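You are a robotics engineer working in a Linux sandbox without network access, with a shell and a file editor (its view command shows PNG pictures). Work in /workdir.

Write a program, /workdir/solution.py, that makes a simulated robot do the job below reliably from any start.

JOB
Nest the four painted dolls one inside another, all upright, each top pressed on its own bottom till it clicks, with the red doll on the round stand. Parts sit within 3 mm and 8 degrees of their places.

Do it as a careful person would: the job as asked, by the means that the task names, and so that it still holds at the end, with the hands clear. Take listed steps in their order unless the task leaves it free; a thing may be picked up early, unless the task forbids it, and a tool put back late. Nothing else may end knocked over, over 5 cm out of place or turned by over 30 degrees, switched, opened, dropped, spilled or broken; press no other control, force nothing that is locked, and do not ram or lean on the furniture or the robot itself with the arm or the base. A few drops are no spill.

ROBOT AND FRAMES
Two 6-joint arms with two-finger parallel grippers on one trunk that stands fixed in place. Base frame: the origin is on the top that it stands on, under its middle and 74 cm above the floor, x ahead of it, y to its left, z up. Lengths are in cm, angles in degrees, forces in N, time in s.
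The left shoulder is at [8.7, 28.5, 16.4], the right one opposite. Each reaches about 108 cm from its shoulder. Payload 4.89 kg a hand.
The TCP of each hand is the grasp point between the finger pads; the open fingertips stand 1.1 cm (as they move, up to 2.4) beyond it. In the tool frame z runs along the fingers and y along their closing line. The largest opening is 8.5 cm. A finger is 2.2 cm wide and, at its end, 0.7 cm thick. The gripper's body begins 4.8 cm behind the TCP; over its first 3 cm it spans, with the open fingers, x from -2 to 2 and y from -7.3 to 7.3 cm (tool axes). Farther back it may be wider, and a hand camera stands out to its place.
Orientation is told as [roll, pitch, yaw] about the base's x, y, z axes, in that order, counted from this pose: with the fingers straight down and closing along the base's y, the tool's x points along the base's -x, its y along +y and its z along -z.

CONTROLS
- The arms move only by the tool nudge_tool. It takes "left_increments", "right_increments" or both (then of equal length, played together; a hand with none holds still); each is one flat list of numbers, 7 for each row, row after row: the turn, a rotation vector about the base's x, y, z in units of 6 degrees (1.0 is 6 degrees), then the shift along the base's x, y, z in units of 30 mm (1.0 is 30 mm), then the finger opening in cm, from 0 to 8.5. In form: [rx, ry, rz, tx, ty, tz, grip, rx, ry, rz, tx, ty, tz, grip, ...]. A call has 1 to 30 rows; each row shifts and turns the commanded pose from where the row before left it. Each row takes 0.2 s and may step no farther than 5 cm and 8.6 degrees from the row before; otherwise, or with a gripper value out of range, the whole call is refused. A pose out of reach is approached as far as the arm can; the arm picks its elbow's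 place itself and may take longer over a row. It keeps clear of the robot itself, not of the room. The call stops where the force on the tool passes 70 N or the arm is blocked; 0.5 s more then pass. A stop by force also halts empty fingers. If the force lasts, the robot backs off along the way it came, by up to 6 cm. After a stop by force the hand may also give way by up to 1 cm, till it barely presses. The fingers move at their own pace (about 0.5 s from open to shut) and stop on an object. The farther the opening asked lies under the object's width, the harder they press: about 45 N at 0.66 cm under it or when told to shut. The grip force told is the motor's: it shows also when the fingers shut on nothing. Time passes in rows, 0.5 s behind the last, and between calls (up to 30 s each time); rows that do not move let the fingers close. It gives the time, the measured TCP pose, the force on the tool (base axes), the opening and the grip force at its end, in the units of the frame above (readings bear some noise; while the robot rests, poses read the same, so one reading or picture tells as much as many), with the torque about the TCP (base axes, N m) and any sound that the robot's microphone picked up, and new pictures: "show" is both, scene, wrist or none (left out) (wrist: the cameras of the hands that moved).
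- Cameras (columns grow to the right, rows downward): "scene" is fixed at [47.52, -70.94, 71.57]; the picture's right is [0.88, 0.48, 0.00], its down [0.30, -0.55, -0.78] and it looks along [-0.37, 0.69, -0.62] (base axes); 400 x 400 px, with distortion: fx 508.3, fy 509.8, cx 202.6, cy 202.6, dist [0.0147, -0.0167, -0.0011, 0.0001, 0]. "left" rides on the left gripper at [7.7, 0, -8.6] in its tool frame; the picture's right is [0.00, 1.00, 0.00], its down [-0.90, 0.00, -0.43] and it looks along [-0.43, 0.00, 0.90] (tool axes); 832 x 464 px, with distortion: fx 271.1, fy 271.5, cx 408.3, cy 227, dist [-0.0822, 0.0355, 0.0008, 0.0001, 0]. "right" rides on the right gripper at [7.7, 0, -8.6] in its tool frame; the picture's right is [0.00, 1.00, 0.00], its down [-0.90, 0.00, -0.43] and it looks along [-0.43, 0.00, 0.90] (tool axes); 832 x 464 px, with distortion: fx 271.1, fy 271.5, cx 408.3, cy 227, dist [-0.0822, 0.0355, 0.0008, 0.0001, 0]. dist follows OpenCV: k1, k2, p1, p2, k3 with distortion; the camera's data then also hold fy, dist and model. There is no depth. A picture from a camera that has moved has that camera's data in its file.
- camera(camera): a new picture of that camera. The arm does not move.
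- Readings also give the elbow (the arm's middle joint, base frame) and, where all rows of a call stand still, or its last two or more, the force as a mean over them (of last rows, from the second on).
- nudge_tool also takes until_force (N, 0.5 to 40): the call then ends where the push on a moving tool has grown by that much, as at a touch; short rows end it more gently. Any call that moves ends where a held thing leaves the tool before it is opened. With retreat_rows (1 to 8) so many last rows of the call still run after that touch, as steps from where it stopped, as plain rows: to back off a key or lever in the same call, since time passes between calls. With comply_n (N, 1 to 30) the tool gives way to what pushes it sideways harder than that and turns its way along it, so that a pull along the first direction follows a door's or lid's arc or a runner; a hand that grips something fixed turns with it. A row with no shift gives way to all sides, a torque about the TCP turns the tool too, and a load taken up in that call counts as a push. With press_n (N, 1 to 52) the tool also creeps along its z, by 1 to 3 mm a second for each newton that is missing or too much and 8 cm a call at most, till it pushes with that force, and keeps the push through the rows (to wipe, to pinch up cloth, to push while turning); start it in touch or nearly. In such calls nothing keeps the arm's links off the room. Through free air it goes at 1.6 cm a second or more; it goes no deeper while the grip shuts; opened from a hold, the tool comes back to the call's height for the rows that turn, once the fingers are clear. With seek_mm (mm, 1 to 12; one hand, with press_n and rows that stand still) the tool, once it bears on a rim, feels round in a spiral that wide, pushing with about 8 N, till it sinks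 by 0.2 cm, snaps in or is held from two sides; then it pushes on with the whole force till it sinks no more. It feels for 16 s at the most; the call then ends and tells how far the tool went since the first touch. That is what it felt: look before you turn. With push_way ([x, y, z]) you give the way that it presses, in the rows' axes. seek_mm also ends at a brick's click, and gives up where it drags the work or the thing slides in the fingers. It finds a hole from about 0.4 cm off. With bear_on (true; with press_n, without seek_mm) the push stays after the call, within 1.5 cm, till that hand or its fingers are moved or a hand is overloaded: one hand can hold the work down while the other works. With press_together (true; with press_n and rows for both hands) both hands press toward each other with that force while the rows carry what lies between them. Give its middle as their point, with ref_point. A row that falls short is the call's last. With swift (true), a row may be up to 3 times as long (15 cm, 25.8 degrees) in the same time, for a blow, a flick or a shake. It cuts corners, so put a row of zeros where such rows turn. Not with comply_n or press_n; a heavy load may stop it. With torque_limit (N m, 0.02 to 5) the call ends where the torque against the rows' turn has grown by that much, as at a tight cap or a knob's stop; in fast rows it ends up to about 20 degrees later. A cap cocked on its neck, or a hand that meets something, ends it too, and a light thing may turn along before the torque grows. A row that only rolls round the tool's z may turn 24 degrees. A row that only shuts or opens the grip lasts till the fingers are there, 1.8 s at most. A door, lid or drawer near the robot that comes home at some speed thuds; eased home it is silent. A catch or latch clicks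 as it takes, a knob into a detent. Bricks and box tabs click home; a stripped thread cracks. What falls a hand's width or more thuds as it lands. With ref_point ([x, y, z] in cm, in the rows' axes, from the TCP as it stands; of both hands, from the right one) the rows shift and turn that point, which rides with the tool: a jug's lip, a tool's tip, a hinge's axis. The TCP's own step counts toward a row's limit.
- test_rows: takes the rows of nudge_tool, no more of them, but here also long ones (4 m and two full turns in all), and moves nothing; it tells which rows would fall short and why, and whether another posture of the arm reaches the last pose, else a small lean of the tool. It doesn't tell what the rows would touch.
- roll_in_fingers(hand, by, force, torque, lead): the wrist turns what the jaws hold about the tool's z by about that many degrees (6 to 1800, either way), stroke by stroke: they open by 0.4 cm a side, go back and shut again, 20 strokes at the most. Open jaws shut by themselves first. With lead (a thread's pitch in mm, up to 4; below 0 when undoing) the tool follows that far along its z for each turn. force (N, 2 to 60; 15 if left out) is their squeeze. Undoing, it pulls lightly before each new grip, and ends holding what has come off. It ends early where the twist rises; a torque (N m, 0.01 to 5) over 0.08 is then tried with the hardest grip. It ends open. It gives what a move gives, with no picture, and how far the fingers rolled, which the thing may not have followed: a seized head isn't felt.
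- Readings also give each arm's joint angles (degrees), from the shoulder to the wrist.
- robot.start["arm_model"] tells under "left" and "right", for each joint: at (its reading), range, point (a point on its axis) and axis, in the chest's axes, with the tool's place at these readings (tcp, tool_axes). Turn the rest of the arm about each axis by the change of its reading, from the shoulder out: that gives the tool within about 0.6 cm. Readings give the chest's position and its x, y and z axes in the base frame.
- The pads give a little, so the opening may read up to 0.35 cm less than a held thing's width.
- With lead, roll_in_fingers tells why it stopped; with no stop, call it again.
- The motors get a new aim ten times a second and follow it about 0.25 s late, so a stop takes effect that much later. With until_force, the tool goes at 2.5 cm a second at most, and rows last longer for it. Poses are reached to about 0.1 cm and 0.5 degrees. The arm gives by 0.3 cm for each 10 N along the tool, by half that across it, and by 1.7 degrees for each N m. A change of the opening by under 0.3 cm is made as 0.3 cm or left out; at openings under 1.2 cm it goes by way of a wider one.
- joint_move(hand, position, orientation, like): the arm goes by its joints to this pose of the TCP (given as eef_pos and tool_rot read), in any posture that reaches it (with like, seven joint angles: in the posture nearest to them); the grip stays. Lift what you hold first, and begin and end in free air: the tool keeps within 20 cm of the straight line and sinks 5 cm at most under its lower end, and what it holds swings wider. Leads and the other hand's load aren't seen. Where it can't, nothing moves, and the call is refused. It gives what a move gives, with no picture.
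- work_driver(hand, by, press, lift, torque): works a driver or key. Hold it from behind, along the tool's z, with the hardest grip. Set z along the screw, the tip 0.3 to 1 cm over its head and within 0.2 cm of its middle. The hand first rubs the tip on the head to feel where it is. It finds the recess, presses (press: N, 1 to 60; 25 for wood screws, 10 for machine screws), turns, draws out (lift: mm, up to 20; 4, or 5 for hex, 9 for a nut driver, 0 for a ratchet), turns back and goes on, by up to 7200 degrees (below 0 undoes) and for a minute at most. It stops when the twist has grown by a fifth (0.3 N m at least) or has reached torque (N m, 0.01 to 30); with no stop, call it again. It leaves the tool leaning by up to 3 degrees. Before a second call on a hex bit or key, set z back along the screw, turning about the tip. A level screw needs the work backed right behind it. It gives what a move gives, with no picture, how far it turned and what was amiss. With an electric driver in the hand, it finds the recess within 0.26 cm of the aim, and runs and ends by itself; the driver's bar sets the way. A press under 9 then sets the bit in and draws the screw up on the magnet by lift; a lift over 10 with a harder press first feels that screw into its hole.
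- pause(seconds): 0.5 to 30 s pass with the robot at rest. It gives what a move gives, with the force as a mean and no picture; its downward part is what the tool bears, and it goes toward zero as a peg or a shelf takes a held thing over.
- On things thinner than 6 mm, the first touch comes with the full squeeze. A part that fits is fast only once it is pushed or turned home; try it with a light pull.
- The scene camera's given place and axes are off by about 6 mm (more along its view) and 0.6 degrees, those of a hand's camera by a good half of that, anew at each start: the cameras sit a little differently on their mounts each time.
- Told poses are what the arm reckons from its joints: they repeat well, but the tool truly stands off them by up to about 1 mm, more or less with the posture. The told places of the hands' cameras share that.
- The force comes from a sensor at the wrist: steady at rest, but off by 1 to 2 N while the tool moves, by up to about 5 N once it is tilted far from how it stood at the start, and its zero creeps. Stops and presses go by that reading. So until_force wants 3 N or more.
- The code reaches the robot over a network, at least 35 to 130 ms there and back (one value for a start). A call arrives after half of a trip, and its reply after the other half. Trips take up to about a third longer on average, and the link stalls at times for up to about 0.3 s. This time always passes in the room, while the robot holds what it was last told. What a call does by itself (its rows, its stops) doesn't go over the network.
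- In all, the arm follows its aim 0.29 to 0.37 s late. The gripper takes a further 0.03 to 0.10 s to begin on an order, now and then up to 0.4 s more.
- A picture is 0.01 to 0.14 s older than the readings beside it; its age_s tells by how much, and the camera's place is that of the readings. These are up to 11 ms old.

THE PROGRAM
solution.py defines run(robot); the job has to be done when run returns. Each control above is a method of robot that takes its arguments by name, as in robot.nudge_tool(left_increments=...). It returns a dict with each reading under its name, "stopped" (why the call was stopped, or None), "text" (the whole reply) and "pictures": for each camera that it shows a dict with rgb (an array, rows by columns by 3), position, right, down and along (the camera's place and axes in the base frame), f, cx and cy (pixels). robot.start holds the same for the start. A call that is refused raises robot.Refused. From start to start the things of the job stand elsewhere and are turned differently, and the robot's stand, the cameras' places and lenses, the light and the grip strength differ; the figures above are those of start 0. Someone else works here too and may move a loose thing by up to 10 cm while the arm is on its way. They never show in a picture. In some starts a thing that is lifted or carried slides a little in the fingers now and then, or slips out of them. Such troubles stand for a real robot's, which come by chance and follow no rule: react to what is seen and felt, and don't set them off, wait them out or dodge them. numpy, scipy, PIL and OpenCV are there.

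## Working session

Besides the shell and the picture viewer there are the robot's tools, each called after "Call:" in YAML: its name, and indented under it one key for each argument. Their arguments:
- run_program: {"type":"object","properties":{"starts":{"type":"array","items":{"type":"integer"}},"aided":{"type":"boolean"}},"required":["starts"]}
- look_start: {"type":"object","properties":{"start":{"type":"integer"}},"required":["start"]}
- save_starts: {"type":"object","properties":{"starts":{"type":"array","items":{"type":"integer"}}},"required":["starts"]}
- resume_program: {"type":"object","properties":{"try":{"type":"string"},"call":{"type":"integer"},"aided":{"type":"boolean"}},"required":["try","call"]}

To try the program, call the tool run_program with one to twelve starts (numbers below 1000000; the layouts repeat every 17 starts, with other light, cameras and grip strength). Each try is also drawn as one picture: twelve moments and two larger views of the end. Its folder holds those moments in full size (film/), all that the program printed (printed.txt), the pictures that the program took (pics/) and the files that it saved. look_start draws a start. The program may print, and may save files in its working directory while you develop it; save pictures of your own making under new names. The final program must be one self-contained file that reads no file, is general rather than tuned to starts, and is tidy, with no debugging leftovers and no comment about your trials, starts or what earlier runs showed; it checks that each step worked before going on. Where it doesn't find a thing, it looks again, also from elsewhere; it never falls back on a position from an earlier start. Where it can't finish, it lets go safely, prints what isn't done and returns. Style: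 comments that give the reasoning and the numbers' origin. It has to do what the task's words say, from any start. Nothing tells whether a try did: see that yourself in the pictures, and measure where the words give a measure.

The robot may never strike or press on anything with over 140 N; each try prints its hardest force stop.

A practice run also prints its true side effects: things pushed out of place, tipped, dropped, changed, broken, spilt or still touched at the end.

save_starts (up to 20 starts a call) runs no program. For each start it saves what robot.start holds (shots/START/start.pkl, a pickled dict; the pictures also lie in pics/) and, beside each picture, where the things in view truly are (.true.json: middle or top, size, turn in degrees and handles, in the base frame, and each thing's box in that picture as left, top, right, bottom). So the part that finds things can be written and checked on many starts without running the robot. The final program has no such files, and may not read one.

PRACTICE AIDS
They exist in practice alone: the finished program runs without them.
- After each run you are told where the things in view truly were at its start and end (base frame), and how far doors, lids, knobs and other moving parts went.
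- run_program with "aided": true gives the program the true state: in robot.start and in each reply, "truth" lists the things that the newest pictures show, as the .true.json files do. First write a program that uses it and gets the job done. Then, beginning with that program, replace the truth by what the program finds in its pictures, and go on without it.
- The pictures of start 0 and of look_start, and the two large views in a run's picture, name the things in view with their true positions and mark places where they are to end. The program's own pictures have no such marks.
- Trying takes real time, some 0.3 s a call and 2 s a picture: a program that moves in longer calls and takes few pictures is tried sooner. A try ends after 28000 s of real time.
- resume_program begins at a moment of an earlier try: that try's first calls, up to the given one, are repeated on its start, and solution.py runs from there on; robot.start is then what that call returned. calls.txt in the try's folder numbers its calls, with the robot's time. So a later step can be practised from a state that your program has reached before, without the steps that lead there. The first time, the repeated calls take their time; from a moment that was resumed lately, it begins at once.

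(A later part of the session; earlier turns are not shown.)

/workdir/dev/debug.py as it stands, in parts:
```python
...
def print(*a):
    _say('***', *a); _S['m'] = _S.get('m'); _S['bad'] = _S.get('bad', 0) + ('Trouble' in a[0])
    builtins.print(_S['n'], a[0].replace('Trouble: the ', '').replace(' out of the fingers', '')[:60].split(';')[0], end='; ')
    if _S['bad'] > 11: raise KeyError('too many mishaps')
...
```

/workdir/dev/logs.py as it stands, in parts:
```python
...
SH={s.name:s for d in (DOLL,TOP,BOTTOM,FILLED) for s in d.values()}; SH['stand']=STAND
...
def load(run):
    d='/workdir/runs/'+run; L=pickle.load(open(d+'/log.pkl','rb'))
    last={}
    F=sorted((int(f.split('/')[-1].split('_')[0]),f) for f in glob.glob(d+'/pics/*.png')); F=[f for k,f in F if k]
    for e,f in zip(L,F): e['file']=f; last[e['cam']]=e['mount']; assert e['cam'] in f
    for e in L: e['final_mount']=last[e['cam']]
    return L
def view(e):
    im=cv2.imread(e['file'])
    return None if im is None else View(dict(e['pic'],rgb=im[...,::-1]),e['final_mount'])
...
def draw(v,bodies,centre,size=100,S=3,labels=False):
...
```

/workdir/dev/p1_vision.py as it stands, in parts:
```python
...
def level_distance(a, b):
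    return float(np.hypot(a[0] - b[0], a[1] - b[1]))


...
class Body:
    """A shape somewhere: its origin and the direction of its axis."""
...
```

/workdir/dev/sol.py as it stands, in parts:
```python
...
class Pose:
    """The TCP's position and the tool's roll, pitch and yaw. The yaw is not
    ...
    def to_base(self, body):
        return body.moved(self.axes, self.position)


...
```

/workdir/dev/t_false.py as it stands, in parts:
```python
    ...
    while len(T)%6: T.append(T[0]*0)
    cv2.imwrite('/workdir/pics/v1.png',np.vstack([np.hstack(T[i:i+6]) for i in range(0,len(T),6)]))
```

View /workdir/runs/014_start3/film.png

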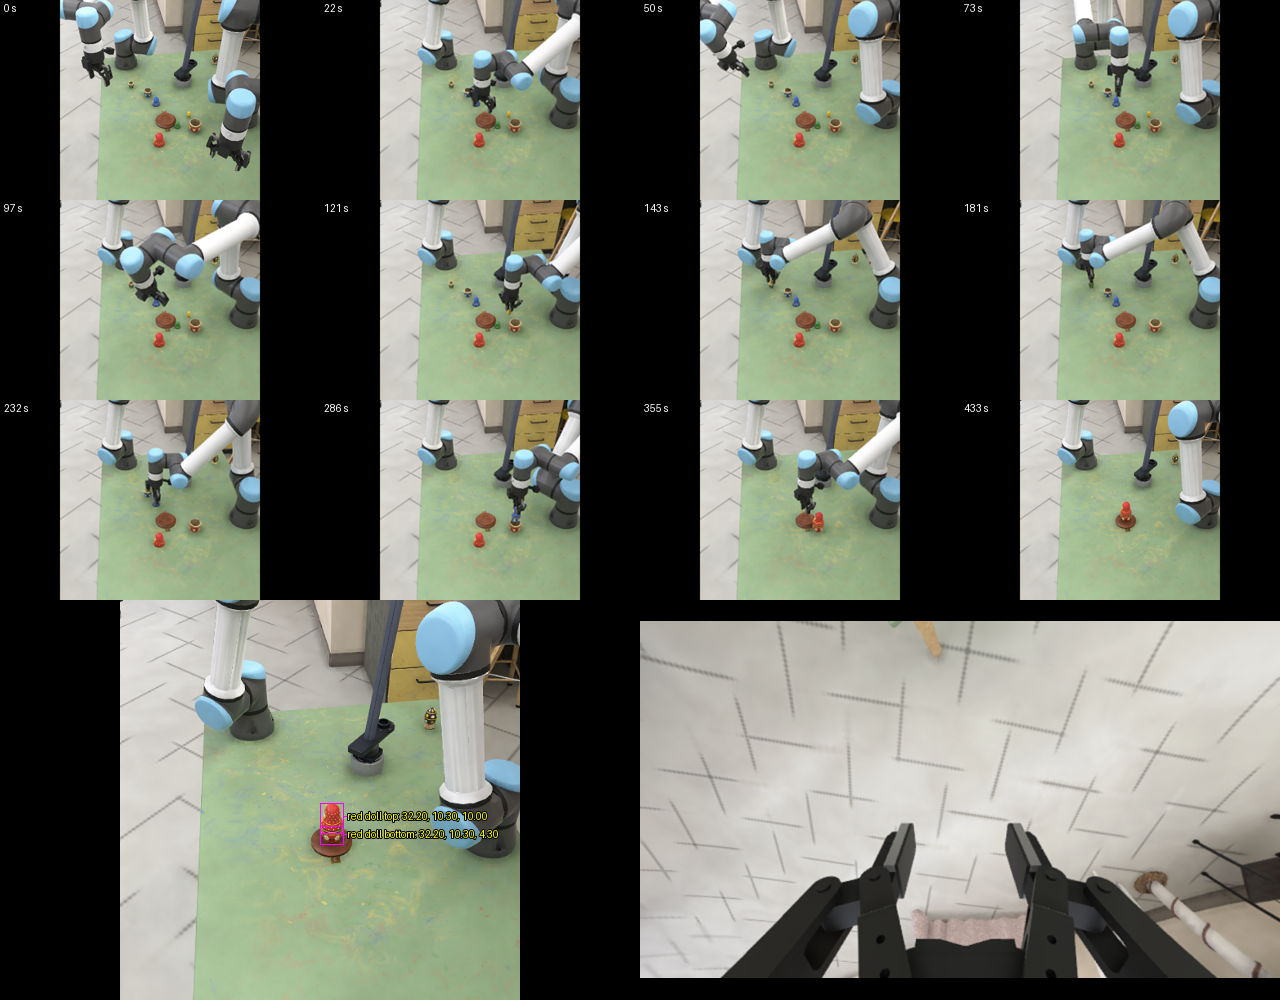

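Call:
run_program:
  starts: [0,4,6,7,10,13]
  aided: true

```text
start 0: the program ran to its end; ended at 516 s after 583 calls; force stops 0; side effects: none; picture: runs/015_start0/film.png
truly, at the start (base frame, cm): red doll bottom middle [34.9, 6.0, 2.7], turned -97.0 degrees; blue doll bottom middle [26.9, 2.2, 2.2], turned 79.0 degrees; green doll bottom middle [23.4, 28.6, 1.6], turned 115.0 degrees; little yellow doll middle [-7.2, 37.2, 2.0], turned 125.0 degrees; green doll top middle [28.0, -14.3, 1.9], turned 82.0 degrees; blue doll top middle [1.1, 17.8, 2.7], turned 45.0 degrees; red doll top middle [9.3, -5.3, 3.4], turned 163.0 degrees; painted wooden egg middle [55.0, 58.0, 3.5], turned -90.0 degrees; paint brush middle [56.0, -26.0, 0.6], turned -15.0 degrees; paint pot middle [55.0, -40.0, 2.6], turned -90.0 degrees
truly, at the end (base frame, cm): red doll bottom middle [14.5, 10.0, 4.3], turned -95.0 degrees; red doll top middle [14.5, 10.0, 10.0], turned 161.0 degrees
583 The dolls are nested and on the stand.;

start 4: the program ran to its end; ended at 760 s after 663 calls; force stops 0; side effects: none; picture: runs/015_start4/film.png
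truly, at the start (base frame, cm): red doll bottom middle [13.4, -15.7, 2.7], turned -62.0 degrees; blue doll bottom middle [32.8, 36.8, 2.2], turned -170.0 degrees; green doll bottom middle [23.6, 18.5, 1.6], turned 180.0 degrees; little yellow doll middle [16.7, 3.6, 2.0], turned 153.0 degrees; green doll top middle [43.0, 2.0, 1.9], turned -146.0 degrees; blue doll top middle [29.9, -1.4, 2.7], turned -113.0 degrees; red doll top middle [35.8, 26.5, 3.4], turned 171.0 degrees; paint pot middle [38.9, 74.2, 2.6], turned 45.0 degrees
truly, at the end (base frame, cm): red doll bottom middle [32.3, 10.3, 4.3], turned -66.0 degrees; red doll top middle [32.3, 10.3, 10.0], turned 162.0 degrees; paint pot middle [38.9, 74.2, 2.6], turned 45.0 degrees; paint brush middle [28.3, 65.1, 0.6], turned 120.0 degrees
114 yellow doll slipped; 151 A part has moved; 174 A part has moved; 187 yellow doll is not where it was; 224 A part has moved; 247 A part has moved; 260 A part has moved; 272 A part has moved; 663 The dolls are nested and on the stand.;

start 6: the program ran to its end; ended at 825 s after 904 calls; force stops 0; side effects: none; picture: runs/015_start6/film.png
truly, at the start (base frame, cm): red doll bottom middle [25.3, -12.4, 2.7], turned 63.0 degrees; blue doll bottom middle [40.2, 11.2, 2.2], turned -147.0 degrees; green doll bottom middle [10.9, 0.7, 1.6], turned -34.0 degrees; little yellow doll middle [5.1, 11.5, 2.0], turned 53.0 degrees; green doll top middle [33.0, -2.9, 1.9], turned -24.0 degrees; blue doll top middle [10.5, -23.7, 2.7], turned 179.0 degrees; red doll top middle [19.7, 36.7, 3.4], turned -1.0 degrees
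truly, at the end (base frame, cm): red doll bottom middle [20.5, 5.0, 4.3], turned 77.0 degrees; red doll top middle [20.5, 5.0, 10.0], turned 23.0 degrees
153 green top slipped; 211 green bottom with a doll in it is not where it was; 538 red top slipped; 687 red bottom with a doll in it is not where it was; 772 red bottom with a doll in it is not where it was; 904 The dolls are nested and on the stand.;

start 7: the program ran to its end; ended at 534 s after 611 calls; force stops 0; side effects: none; picture: runs/015_start7/film.png
truly, at the start (base frame, cm): red doll bottom middle [34.3, 26.1, 2.7], turned -29.0 degrees; blue doll bottom middle [19.2, 10.6, 2.2], turned 68.0 degrees; green doll bottom middle [15.7, -6.4, 1.6], turned -98.0 degrees; little yellow doll middle [31.7, 6.4, 2.0], turned 106.0 degrees; green doll top middle [8.3, -28.9, 1.9], turned -49.0 degrees; blue doll top middle [24.9, 22.6, 2.7], turned -151.0 degrees; red doll top middle [42.2, -23.2, 3.4], turned -12.0 degrees; paint pot middle [65.0, -50.0, 2.6], turned -90.0 degrees; paint brush middle [66.0, -36.0, 0.6], turned -15.0 degrees
truly, at the end (base frame, cm): red doll bottom middle [24.6, 0.1, 4.3], turned -35.0 degrees; blue doll bottom middle [24.6, 0.2, 4.2], turned 56.0 degrees; green doll bottom middle [24.6, 0.3, 4.0], turned -101.0 degrees; little yellow doll middle [24.8, 0.3, 4.8], turned 96.0 degrees; green doll top middle [24.6, 0.3, 7.1], turned -66.0 degrees; blue doll top middle [24.6, 0.2, 8.5], turned -165.0 degrees; red doll top middle [24.6, 0.1, 10.0], turned -8.0 degrees
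239 green top is not where it was; 611 The dolls are nested and on the stand.;

start 10: the program ran to its end; ended at 424 s after 412 calls; force stops 0; side effects: none; picture: runs/015_start10/film.png
truly, at the start (base frame, cm): red doll bottom middle [16.6, -2.0, 2.7], turned -7.0 degrees; blue doll bottom middle [40.4, 19.4, 2.2], turned 106.0 degrees; green doll bottom middle [41.8, 2.3, 1.6], turned -162.0 degrees; little yellow doll middle [26.6, -0.9, 2.0], turned 51.0 degrees; green doll top middle [30.4, 30.5, 1.9], turned 84.0 degrees; blue doll top middle [40.7, -22.8, 2.7], turned 13.0 degrees; red doll top middle [28.3, 21.4, 3.4], turned -54.0 degrees
truly, at the end (base frame, cm): red doll bottom middle [30.6, 10.0, 4.3], turned -12.0 degrees; red doll top middle [30.6, 10.0, 10.0], turned -60.0 degrees
344 red doll slipped; 412 The dolls are nested and on the stand.;

start 13: the program ran to its end; ended at 373 s after 357 calls; force stops 0; side effects: none; picture: runs/015_start13/film.png
truly, at the start (base frame, cm): red doll bottom middle [52.2, -23.6, 2.7], turned 154.0 degrees; blue doll bottom middle [35.0, -16.4, 2.2], turned 143.0 degrees; green doll bottom middle [24.6, 0.2, 1.6], turned -63.0 degrees; little yellow doll middle [24.9, -13.9, 2.0], turned -56.0 degrees; green doll top middle [18.1, 3.3, 1.9], turned 14.0 degrees; blue doll top middle [14.5, -22.1, 2.7], turned -80.0 degrees; red doll top middle [29.0, 21.9, 3.4], turned -63.0 degrees
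truly, at the end (base frame, cm): red doll bottom middle [30.6, -5.1, 4.3], turned 152.0 degrees; red doll top middle [30.6, -5.1, 10.0], turned -78.0 degrees
357 The dolls are nested and on the stand.;
```

```bash
cd /workdir/runs; for d in 015_*; do echo "== $d"; grep -E '\*\*\*|STEP|stock|None tests|centred|wall|Error|lower False' $d/debug.txt | cut -c1-200 | head -40; done
```

```text
== 015_start0
[109 119s] stock 0 missing [] [('green top', [27.9, -14.3, 1.9], 0, 0.69), ('red top', [9.1, -5.2, 3.4], 0, 0.69), ('blue bottom', [26.9, 2.3, 2.2], 0, 0.62), ('red bottom', [34.8, 6.1, 2.7], 0, 0.59)
[145 128s] PLAN yellow doll -> green bottom [23.26 28.53  0.  ] right None tests 61
[145 128s] STEP stage ['yellow doll']
[259 207s] PLAN yellow doll -> green bottom [23.26 28.53  0.  ] left None tests 133
[259 207s] STEP stage ['green bottom']
[575 504s]   centred True seen off [0.02 0.07 1.6 ] stand [14.49  9.96  0.  ] [14.52 10.02  0.  ] true [14.5, 10.0, 4.3]
[583 516s] *** The dolls are nested and on the stand.
[583 516s] wall 527
== 015_start10
[93 99s] stock 0 missing [] [('yellow doll', [26.5, -0.9, 2.0], 0, 0.84), ('blue top', [40.7, -22.7, 2.7], 0, 0.76), ('red top', [28.2, 21.4, 3.4], 0, 0.7), ('green top', [30.3, 30.6, 1.9], 0, 0.68), 
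[344 348s] *** Trouble: the red doll slipped out of the fingers; looking the table over.
[344 348s] STEP free_hand []
[372 380s] stock 6 missing [] [('red doll', [20.0, -1.2, 5.9], 0, 0.67)]
[408 417s]   centred True seen off [0.13 0.05 1.6 ] stand [30.47 10.    0.  ] [30.54 10.02  0.  ] true [30.6, 10.0, 4.3]
[412 424s] *** The dolls are nested and on the stand.
[412 424s] wall 431
== 015_start13
[95 101s] stock 0 missing [] [('blue top', [14.5, -22.0, 2.7], 0, 0.89), ('yellow doll', [24.9, -13.9, 2.0], 0, 0.85), ('red top', [29.0, 21.9, 3.4], 0, 0.72), ('green top', [18.1, 3.3, 1.9], 0, 0.71)
[353 366s]   centred True seen off [ 0.14 -0.09  1.6 ] stand [30.47 -4.99  0.  ] [30.54 -5.    0.  ] true [30.6, -5.1, 4.3]
[357 373s] *** The dolls are nested and on the stand.
[357 373s] wall 391
== 015_start4
[93 108s] stock 0 missing [] [('yellow doll', [16.7, 3.6, 2.0], 0, 0.85), ('blue top', [29.9, -1.5, 2.7], 0, 0.79), ('green top', [43.0, 2.0, 1.9], 0, 0.72), ('red top', [35.8, 26.6, 3.4], 0, 0.7), ('
[114 130s] *** Trouble: the yellow doll slipped out of the fingers; looking the table over.
[114 130s] STEP free_hand []
[142 166s] stock 0 missing [] [('blue top', [29.9, -1.5, 2.7], 0, 0.79), ('green top', [43.0, 2.0, 1.9], 0, 0.71), ('red top', [35.7, 26.5, 3.4], 0, 0.68), ('blue bottom', [32.7, 36.5, 2.2], 0, 0.59),
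[142 166s] STEP stand_up [('yellow doll', [17.6, 5.0, 1.0], 93, 34)]
[151 182s] *** A part has moved; planning anew.
[151 182s] STEP stand_up [('yellow doll', [17.3, 4.8, 1.0], 93, -149)]
[159 191s] PLAN yellow doll -> bare table [ 26. -12.   0.] left None tests 44
[174 213s] *** A part has moved; planning anew.
[187 224s] *** Trouble: the yellow doll is not where it was; looking the table over.
[187 224s] STEP free_hand []
[216 262s] stock 0 missing [] [('blue top', [29.8, -1.4, 2.7], 0, 0.79), ('green top', [43.0, 1.9, 1.9], 0, 0.71), ('red top', [35.7, 26.6, 3.4], 0, 0.71), ('yellow doll', [17.6, 4.9, 1.0], 93, 0.63),
[216 262s] STEP stand_up [('yellow doll', [17.6, 4.9, 1.0], 93, 33)]
[224 278s] *** A part has moved; planning anew.
[224 278s] STEP stand_up [('yellow doll', [17.3, 4.8, 1.0], 93, -149)]
[232 286s] PLAN yellow doll -> bare table [ 26. -12.   0.] left None tests 65
[247 308s] *** A part has moved; planning anew.
[260 322s] *** A part has moved; planning anew.
[260 322s] STEP stand_up [('yellow doll', [18.5, 5.5, 1.0], 93, 26)]
[272 331s] *** A part has moved; planning anew.
[272 331s] STEP stand_up [('yellow doll', [17.4, 4.8, 1.0], 93, -149)]
[280 339s] PLAN yellow doll -> bare table [ 26. -12.   0.] right None tests 84
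[318 384s] STEP stand_up [('yellow doll', [25.9, -12.0, 1.0], 93, 1)]
[626 721s]   centred False seen off [0.17 0.01 1.6 ] stand [32.19 10.2   0.  ] [32.12 10.23  0.  ] true [32.3, 10.2, 4.3]
[659 753s]   centred True seen off [0.11 0.09 1.6 ] stand [32.19 10.21  0.  ] [32.12 10.23  0.  ] true [32.3, 10.3, 4.3]
[663 760s] *** The dolls are nested and on the stand.
[663 760s] wall 749
== 015_start6
[99 107s] stock 0 missing [] [('yellow doll', [4.9, 11.5, 2.0], 0, 0.84), ('green top', [32.8, -2.9, 1.9], 0, 0.72), ('blue top', [10.3, -23.7, 2.7], 0, 0.69), ('red top', [19.4, 36.7, 3.4], 0, 0.59),
[153 158s] *** Trouble: the green top slipped out of the fingers; looking the table over.
[153 158s] STEP free_hand []
[181 189s] stock 1 missing [] [('green top', [32.7, -2.6, 1.9], 0, 0.72), ('blue top', [10.4, -23.7, 2.7], 0, 0.69), ('red top', [19.5, 36.6, 3.4], 0, 0.61), ('blue bottom', [40.0, 11.2, 2.2], 0, 0.59
[211 223s] *** Trouble: the green bottom with a doll in it is not where it was; looking the table over.
[211 223s] STEP free_hand []
[246 265s] stock 1 missing [] [('green top', [31.9, -2.0, 1.9], 0, 0.71), ('blue top', [10.3, -23.6, 2.7], 0, 0.69), ('red top', [19.5, 36.8, 3.4], 0, 0.6), ('red bottom', [25.1, -12.4, 2.7], 0, 0.57)
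[425 432s] PLAN red top -> red bottom with a doll in it [ 25.29 -12.34   0.  ] right None tests 105
[425 432s] STEP stage ['red top']
[538 463s] *** Trouble: the red top slipped out of the fingers; looking the table over.
[538 463s] STEP free_hand []
[566 495s] stock 5 missing [] [('red top', [22.9, 31.7, 3.4], 0, 0.7), ('red bottom with a doll in it', [25.2, -12.3, 4.8], 0, 0.5)]
[602 508s] PLAN red top -> red bottom with a doll in it [ 25.22 -12.34   0.  ] left None tests 239
[602 508s] STEP stage ['red top']
[687 574s] *** Trouble: the red bottom with a doll in it is not where it was; looking the table over.
[687 574s] STEP free_hand []
[721 613s] stock 5 missing [] [('red top', [34.4, -11.8, 3.4], 0, 0.63), ('red bottom with a doll in it', [22.8, -12.0, 4.8], 0, 0.21)]
[756 658s]   lower False off [ 0.03 -0.    1.33] clicked False gap 4.0
[772 669s] *** Trouble: the red bottom with a doll in it is not where it was; looking the table over.
[772 669s] STEP free_hand []
[807 714s] stock 5 missing [] [('red top', [35.3, -18.9, 3.4], 0, 0.66), ('red bottom with a doll in it', [25.2, -12.0, 4.8], 0, 0.5)]
[840 756s]   lower False off [ 0.01 -0.    0.66] clicked False gap 4.08
[895 808s]   centred True seen off [-0.06 -0.03  1.6 ] stand [20.55  5.02  0.  ] [20.48  5.01  0.  ] true [20.5, 5.0, 4.3]
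[904 826s] *** The dolls are nested and on the stand.
[904 826s] wall 873
== 015_start7
[98 112s] stock 0 missing [] [('green top', [8.1, -28.9, 1.9], 0, 0.88), ('blue top', [24.9, 22.5, 2.7], 0, 0.88), ('yellow doll', [31.6, 6.3, 2.0], 0, 0.76), ('red top', [42.1, -23.1, 3.4], 0, 0.66),
[179 170s] PLAN green top -> green bottom with a doll in it [15.67 -6.42  0.  ] right None tests 65
[179 170s] STEP stage ['green top']
[239 199s] *** Trouble: the green top is not where it was; looking the table over.
[239 199s] STEP free_hand []
[269 236s] stock 1 missing [] [('green top', [8.0, -29.1, 1.9], 0, 0.88), ('blue top', [24.9, 22.5, 2.7], 0, 0.87), ('red top', [42.0, -23.1, 3.4], 0, 0.67), ('blue bottom', [19.2, 10.6, 2.2], 0, 0.62
[305 252s] PLAN green top -> green bottom with a doll in it [15.74 -6.36  0.  ] right None tests 149
[305 252s] STEP stage ['green top']
[607 527s]   centred True seen off [0.1  0.13 1.6 ] stand [24.41  0.    0.  ] [24.47  0.04  0.  ] true [24.6, 0.1, 4.3]
[611 534s] *** The dolls are nested and on the stand.
[611 534s] wall 556
```

```bash
cd /workdir/runs; awk -F'[][ ]' '$2>=142 && $2<=365' 015_start4/debug.txt | grep -v stock | cut -c1-150; echo; awk -F'[][ ]' '($2>=182 && $2<=246)||($2>=602 && $2<=860)' 015_start6/debug.txt | grep -v stock | cut -c1-170
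```

```text
[142 166s] STEP stand_up [('yellow doll', [17.6, 5.0, 1.0], 93, 34)]
[145 166s] PLAN yellow doll -> bare table [ 26. -12.   0.] right [ 53.  34. -40.] tests 38
[151 182s]   locate yellow doll [19.06  5.79  1.11] tilt 93 q 0.99 err [-0.06 -0.03  0.  ] ttilt 93
[151 182s] *** A part has moved; planning anew.
[151 182s] STEP stand_up [('yellow doll', [17.3, 4.8, 1.0], 93, -149)]
[159 191s] PLAN yellow doll -> bare table [ 26. -12.   0.] left None tests 44
[162 191s] PLAN yellow doll -> bare table [ 26. -12.   0.] left [   0. -149.    0.] tests 47
[174 213s]   locate yellow doll [18.    5.18  0.  ] tilt 0 q 0.53 err [0.6  0.38 1.  ] ttilt 93
[174 213s] *** A part has moved; planning anew.
[176 213s] PLAN yellow doll -> green bottom [23.57 18.49  0.  ] left [   0. -142.    0.] tests 51
[183 219s]   locate yellow doll [17.98  5.2   0.  ] tilt 0 q 0.48 err [0.58 0.4  1.  ] ttilt 93
[187 224s] *** Trouble: the yellow doll is not where it was; looking the table over.
[187 224s] STEP free_hand []
[216 262s] STEP stand_up [('yellow doll', [17.6, 4.9, 1.0], 93, 33)]
[218 262s] PLAN yellow doll -> bare table [ 26. -12.   0.] right [ 53.  33. -40.] tests 59
[224 278s]   locate yellow doll [19.06  5.8   1.11] tilt 93 q 0.97 err [-0.05 -0.03  0.  ] ttilt 93
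[224 278s] *** A part has moved; planning anew.
[224 278s] STEP stand_up [('yellow doll', [17.3, 4.8, 1.0], 93, -149)]
[232 286s] PLAN yellow doll -> bare table [ 26. -12.   0.] left None tests 65
[235 286s] PLAN yellow doll -> bare table [ 26. -12.   0.] left [   0. -149.    0.] tests 68
[247 308s]   locate yellow doll [18.02  5.2   0.  ] tilt 0 q 0.62 err [0.62 0.4  1.  ] ttilt 93
[247 308s] *** A part has moved; planning anew.
[249 308s] PLAN yellow doll -> green bottom [23.63 18.36  0.  ] left [  0. -62.   0.] tests 72
[256 317s]   locate yellow doll [17.22  5.65  0.  ] tilt 0 q 0.50 err [-0.18  0.85  1.  ] ttilt 93
[260 322s]   locate yellow doll [16.71  4.59  1.11] tilt 93 q 0.64 err [1.11 0.66 0.  ] ttilt 93
[260 322s] *** A part has moved; planning anew.
[260 322s] STEP stand_up [('yellow doll', [18.5, 5.5, 1.0], 93, 26)]
[265 322s] PLAN yellow doll -> bare table [ 26. -12.   0.] left [ 53.  26. -40.] tests 78
[272 331s]   locate yellow doll [19.08  5.8   1.11] tilt 93 q 0.99 err [-0.03 -0.04  0.  ] ttilt 93
[272 331s] *** A part has moved; planning anew.
[272 331s] STEP stand_up [('yellow doll', [17.4, 4.8, 1.0], 93, -149)]
[280 339s] PLAN yellow doll -> bare table [ 26. -12.   0.] right None tests 84
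[283 339s] PLAN yellow doll -> bare table [ 26. -12.   0.] right [ 0. 31.  0.] tests 87
[294 356s]   locate yellow doll [19.06  5.79  1.11] tilt 93 q 0.91 err [-0.06 -0.04  0.  ] ttilt 93
[298 362s]   locate yellow doll [18.99  5.78  1.11] tilt 93 q 0.86 err [-0.12 -0.05  0.  ] ttilt 93
[302 366s]   locate yellow doll [18.99  5.67  1.11] tilt 93 q 0.78 err [-0.16 -0.08  0.  ] ttilt 93
[310 376s]   load [ 23.98 -12.     2.67] tilt 93 gap 2.0 err [ 0.07 -0.1   0.06] ttilt 94
[314 381s]   push 1.0
[314 381s]   lower True off [-0.01  0.01  0.01] clicked False gap 2.0
[318 384s]   locate yellow doll [ 23.95 -12.     1.11] tilt 93 q 0.92 err [0.04 0.03 0.  ] ttilt 93
[318 384s] STEP stand_up [('yellow doll', [25.9, -12.0, 1.0], 93, 1)]
[322 384s] PLAN yellow doll -> bare table [ 26. -12.   0.] right [ 53.   1. -40.] tests 95
[328 395s]   locate yellow doll [ 23.83 -12.03   1.11] tilt 93 q 0.94 err [-0.08  0.    0.  ] ttilt 93
[332 400s]   locate yellow doll [ 23.83 -12.05   1.11] tilt 93 q 0.94 err [-0.07 -0.02  0.  ] ttilt 93
[336 404s]   locate yellow doll [ 23.83 -12.08   1.11] tilt 93 q 0.87 err [-0.07 -0.04  0.  ] ttilt 93
[346 414s]   load [ 25.99 -11.99   1.51] tilt 0 gap 2.0 err [-0.01 -0.07 -0.09] ttilt 0
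[350 420s]   push 0.4
[350 420s]   lower True off [-0.01  0.02 -0.1 ] clicked False gap 2.0
[354 423s]   locate yellow doll [ 25.98 -12.     0.  ] tilt 0 q 0.95 err [-0.02 -0.1   0.  ] ttilt 0
[356 423s] PLAN yellow doll -> green bottom [23.63 18.36  0.  ] right [  0. 185.   0.] tests 102
[362 430s]   locate yellow doll [ 26.03 -11.91   0.  ] tilt 0 q 0.96 err [ 0.03 -0.01  0.  ] ttilt 0

[183 189s] PLAN green top -> green bottom with a doll in it [10.79  0.76  0.  ] right [ 0. 10.  0.] tests 43
[189 203s]   locate green top [32.81 -2.56  0.  ] tilt 0 q 0.95 err [-0.09  0.04  0.01] ttilt 0
[193 208s]   locate green top [32.8  -2.58  0.  ] tilt 0 q 0.88 err [-0.1   0.02  0.01] ttilt 0
[200 214s]   locate green top [32.81 -2.61  0.  ] tilt 0 q 0.71 err [-0.09 -0.01  0.01] ttilt 0
[208 221s]   load [18.23  2.8   5.92] tilt 0 gap 2.36 err [-0.06 -0.    0.03] ttilt 0
[208 221s]   locate green bottom with a doll in it [10.9   0.74  0.  ] tilt 0 q 1.00 err [-0.    0.04  0.04] ttilt 0
[211 223s] *** Trouble: the green bottom with a doll in it is not where it was; looking the table over.
[211 223s] STEP free_hand []
[602 508s] PLAN red top -> red bottom with a doll in it [ 25.22 -12.34   0.  ] left None tests 239
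[602 508s] STEP stage ['red top']
[625 508s] PLAN red top -> bare table [26. 20.  0.] left [25.  1. 25.] tests 262
[631 519s]   locate red top [22.85 31.81  0.  ] tilt 0 q 0.96 err [-0.05  0.01  0.02] ttilt 0
[635 525s]   locate red top [22.89 31.81  0.  ] tilt 0 q 0.99 err [-0.01  0.01  0.02] ttilt 0
[641 530s]   locate red top [22.85 31.88  0.  ] tilt 0 q 0.93 err [-0.05  0.08  0.02] ttilt 0
[648 536s]   load [25.97 19.98  1.54] tilt 0 gap 4.2 err [-0.04  0.09  0.06] ttilt 2
[655 543s]   push 0.9
[655 543s]   lower True off [0.02 0.04 0.08] clicked False gap 4.16
[659 546s]   locate red top [25.93 19.99  0.  ] tilt 0 q 0.98 err [-0.07 -0.01  0.02] ttilt 0
[661 546s] PLAN red top -> red bottom with a doll in it [ 25.22 -12.34   0.  ] left [  0. -11.   0.] tests 267
[667 551s]   locate red top [26.   19.99  0.  ] tilt 0 q 0.95 err [ 0.   -0.01  0.02] ttilt 0
[671 557s]   locate red top [25.92 20.01  0.  ] tilt 0 q 0.93 err [-0.08  0.01  0.02] ttilt 0
[676 562s]   locate red top [25.94 20.06  0.  ] tilt 0 q 0.84 err [-0.06  0.06  0.02] ttilt 0
[684 571s]   load [ 32.87 -13.33  11.06] tilt 0 gap 3.84 err [ 1.36 -0.13  1.18] ttilt 18
[684 571s]   locate red bottom with a doll in it [ 25.33 -12.35   0.  ] tilt 0 q 0.96 err [0.03 0.05 0.03] ttilt 0
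[687 574s] *** Trouble: the red bottom with a doll in it is not where it was; looking the table over.
[687 574s] STEP free_hand []
[723 613s] PLAN red top -> red bottom with a doll in it [ 22.76 -11.99   0.  ] right [ 0. 78.  0.] tests 278
[729 628s]   locate red top [ 34.41 -11.82   0.  ] tilt 0 q 0.91 err [ 0.01 -0.02  0.02] ttilt 0
[733 634s]   locate red top [ 34.37 -11.92   0.  ] tilt 0 q 0.91 err [-0.03 -0.12  0.02] ttilt 0
[739 639s]   locate red top [ 34.4  -11.92   0.  ] tilt 0 q 0.85 err [-0.   -0.02  0.02] ttilt 0
[748 648s]   load [ 15.1  -10.39  11.08] tilt 0 gap 4.0 err [0.02 0.01 0.7 ] ttilt 0
[748 648s]   locate red bottom with a doll in it [ 22.86 -11.82   0.  ] tilt 0 q 0.51 err [-1.14  0.28 -0.57] ttilt 24
[751 651s]   locate red bottom with a doll in it [ 22.8  -11.66   0.  ] tilt 0 q 0.72 err [-1.2   0.44 -0.57] ttilt 24
[756 658s]   lower False off [ 0.03 -0.    1.33] clicked False gap 4.0
[763 663s]   load [ 15.28 -12.94  10.59] tilt 0 gap 4.0 err [-0.01 -0.03  0.31] ttilt 17
[763 663s]   locate red bottom with a doll in it [ 25.17 -12.18   0.  ] tilt 0 q 0.99 err [-0.13  0.02  0.03] ttilt 0
[769 666s]   load [ 17.49 -12.84  11.09] tilt 0 gap 4.0 err [-0.01 -0.03  0.21] ttilt 17
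[769 666s]   locate red bottom with a doll in it [ 25.21 -12.19   0.  ] tilt 0 q 0.94 err [-0.09  0.01  0.03] ttilt 0
[772 669s] *** Trouble: the red bottom with a doll in it is not where it was; looking the table over.
[772 669s] STEP free_hand []
[809 714s] PLAN red top -> red bottom with a doll in it [ 25.25 -12.02   0.  ] left [  0. -83.   0.] tests 293
[815 728s]   locate red top [ 35.46 -18.84   0.  ] tilt 0 q 0.89 err [-0.04  0.06  0.02] ttilt 0
[819 734s]   locate red top [ 35.49 -18.73   0.  ] tilt 0 q 0.91 err [-0.01  0.17  0.02] ttilt 0
[824 738s]   locate red top [ 35.47 -18.77   0.  ] tilt 0 q 0.87 err [-0.03  0.13  0.02] ttilt 0
[832 746s]   load [ 17.72 -13.75  11.13] tilt 0 gap 4.08 err [0.13 0.07 0.55] ttilt 0
[832 746s]   locate red bottom with a doll in it [ 25.24 -12.2    0.  ] tilt 0 q 0.96 err [-0.06 -0.    0.03] ttilt 0
[835 749s]   locate red bottom with a doll in it [ 25.28 -12.16   0.  ] tilt 0 q 0.96 err [-0.02  0.04  0.03] ttilt 0
[840 756s]   lower False off [ 0.01 -0.    0.66] clicked False gap 4.08
[847 761s]   load [18.39 -8.71 11.08] tilt 0 gap 4.08 err [ 0.08 -0.01  0.5 ] ttilt 1
[847 761s]   locate red bottom with a doll in it [ 25.22 -12.18   0.  ] tilt 0 q 0.97 err [0.02 0.02 0.03] ttilt 0
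[850 764s]   locate red bottom with a doll in it [ 25.28 -12.2    0.  ] tilt 0 q 0.87 err [0.08 0.   0.03] ttilt 0
[853 770s]   heard snap stopped stopped in row 4 (left hand): the force on the tool changed by as much as was asked; the commanded pose now li [25.29, -12.28, 10.58] [-0.
[853 770s]   push -0.8
[853 770s]   lower True off [ 0.01 -0.06  0.55] clicked True gap 4.08
[857 773s]   locate red doll [ 25.17 -12.23   0.  ] tilt 0 q 0.98 err [ 0.07 -0.03  0.03] ttilt 0
[859 773s] PLAN red doll -> stand [20.48  5.01  0.  ] left [   0. -207.    0.] tests 300
```

```bash
cd /workdir/dev; cat > t_view.py <<'E'
from logs import *
L={e['n']:e for e in load('015_start6')}
T=[]
for n in (676,684,687,739,748,763,824,832,835,200,208,211):
    e=L[n]; v=view(e); P=Pose(*e['pose']); B=[Body(SH[a],o,x) for a,o,x in e['parts'] if a!='stand' and level_distance(o,P.position)<3]
    if e['load']: B=[P.to_base(Body(SH[e['load'][0]],*e['load'][1:]))]+B
    t=draw(v,B,P.position+P.axes[:,2]*3.5,200,1.5) if 0 else cv2.resize(draw(v,B,P.position+P.axes[:,2]*3.5,200,2),(300,300),interpolation=cv2.INTER_AREA)
    cv2.putText(t,f"{n} gap {e['gap']}",(2,12),0,0.5,(255,255,255)); T.append(t)
cv2.imwrite('/workdir/pics/v1.png',np.hstack([np.vstack(T[i:i+3]) for i in range(0,12,3)]))
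print([(a,round(q,2)) for a,o,x,q in L[211]['notes']])
E
python3 t_view.py
```

```text
[('green bottom with a doll in it', 0.0), ('green bottom with a doll in it', 0.0)]
```

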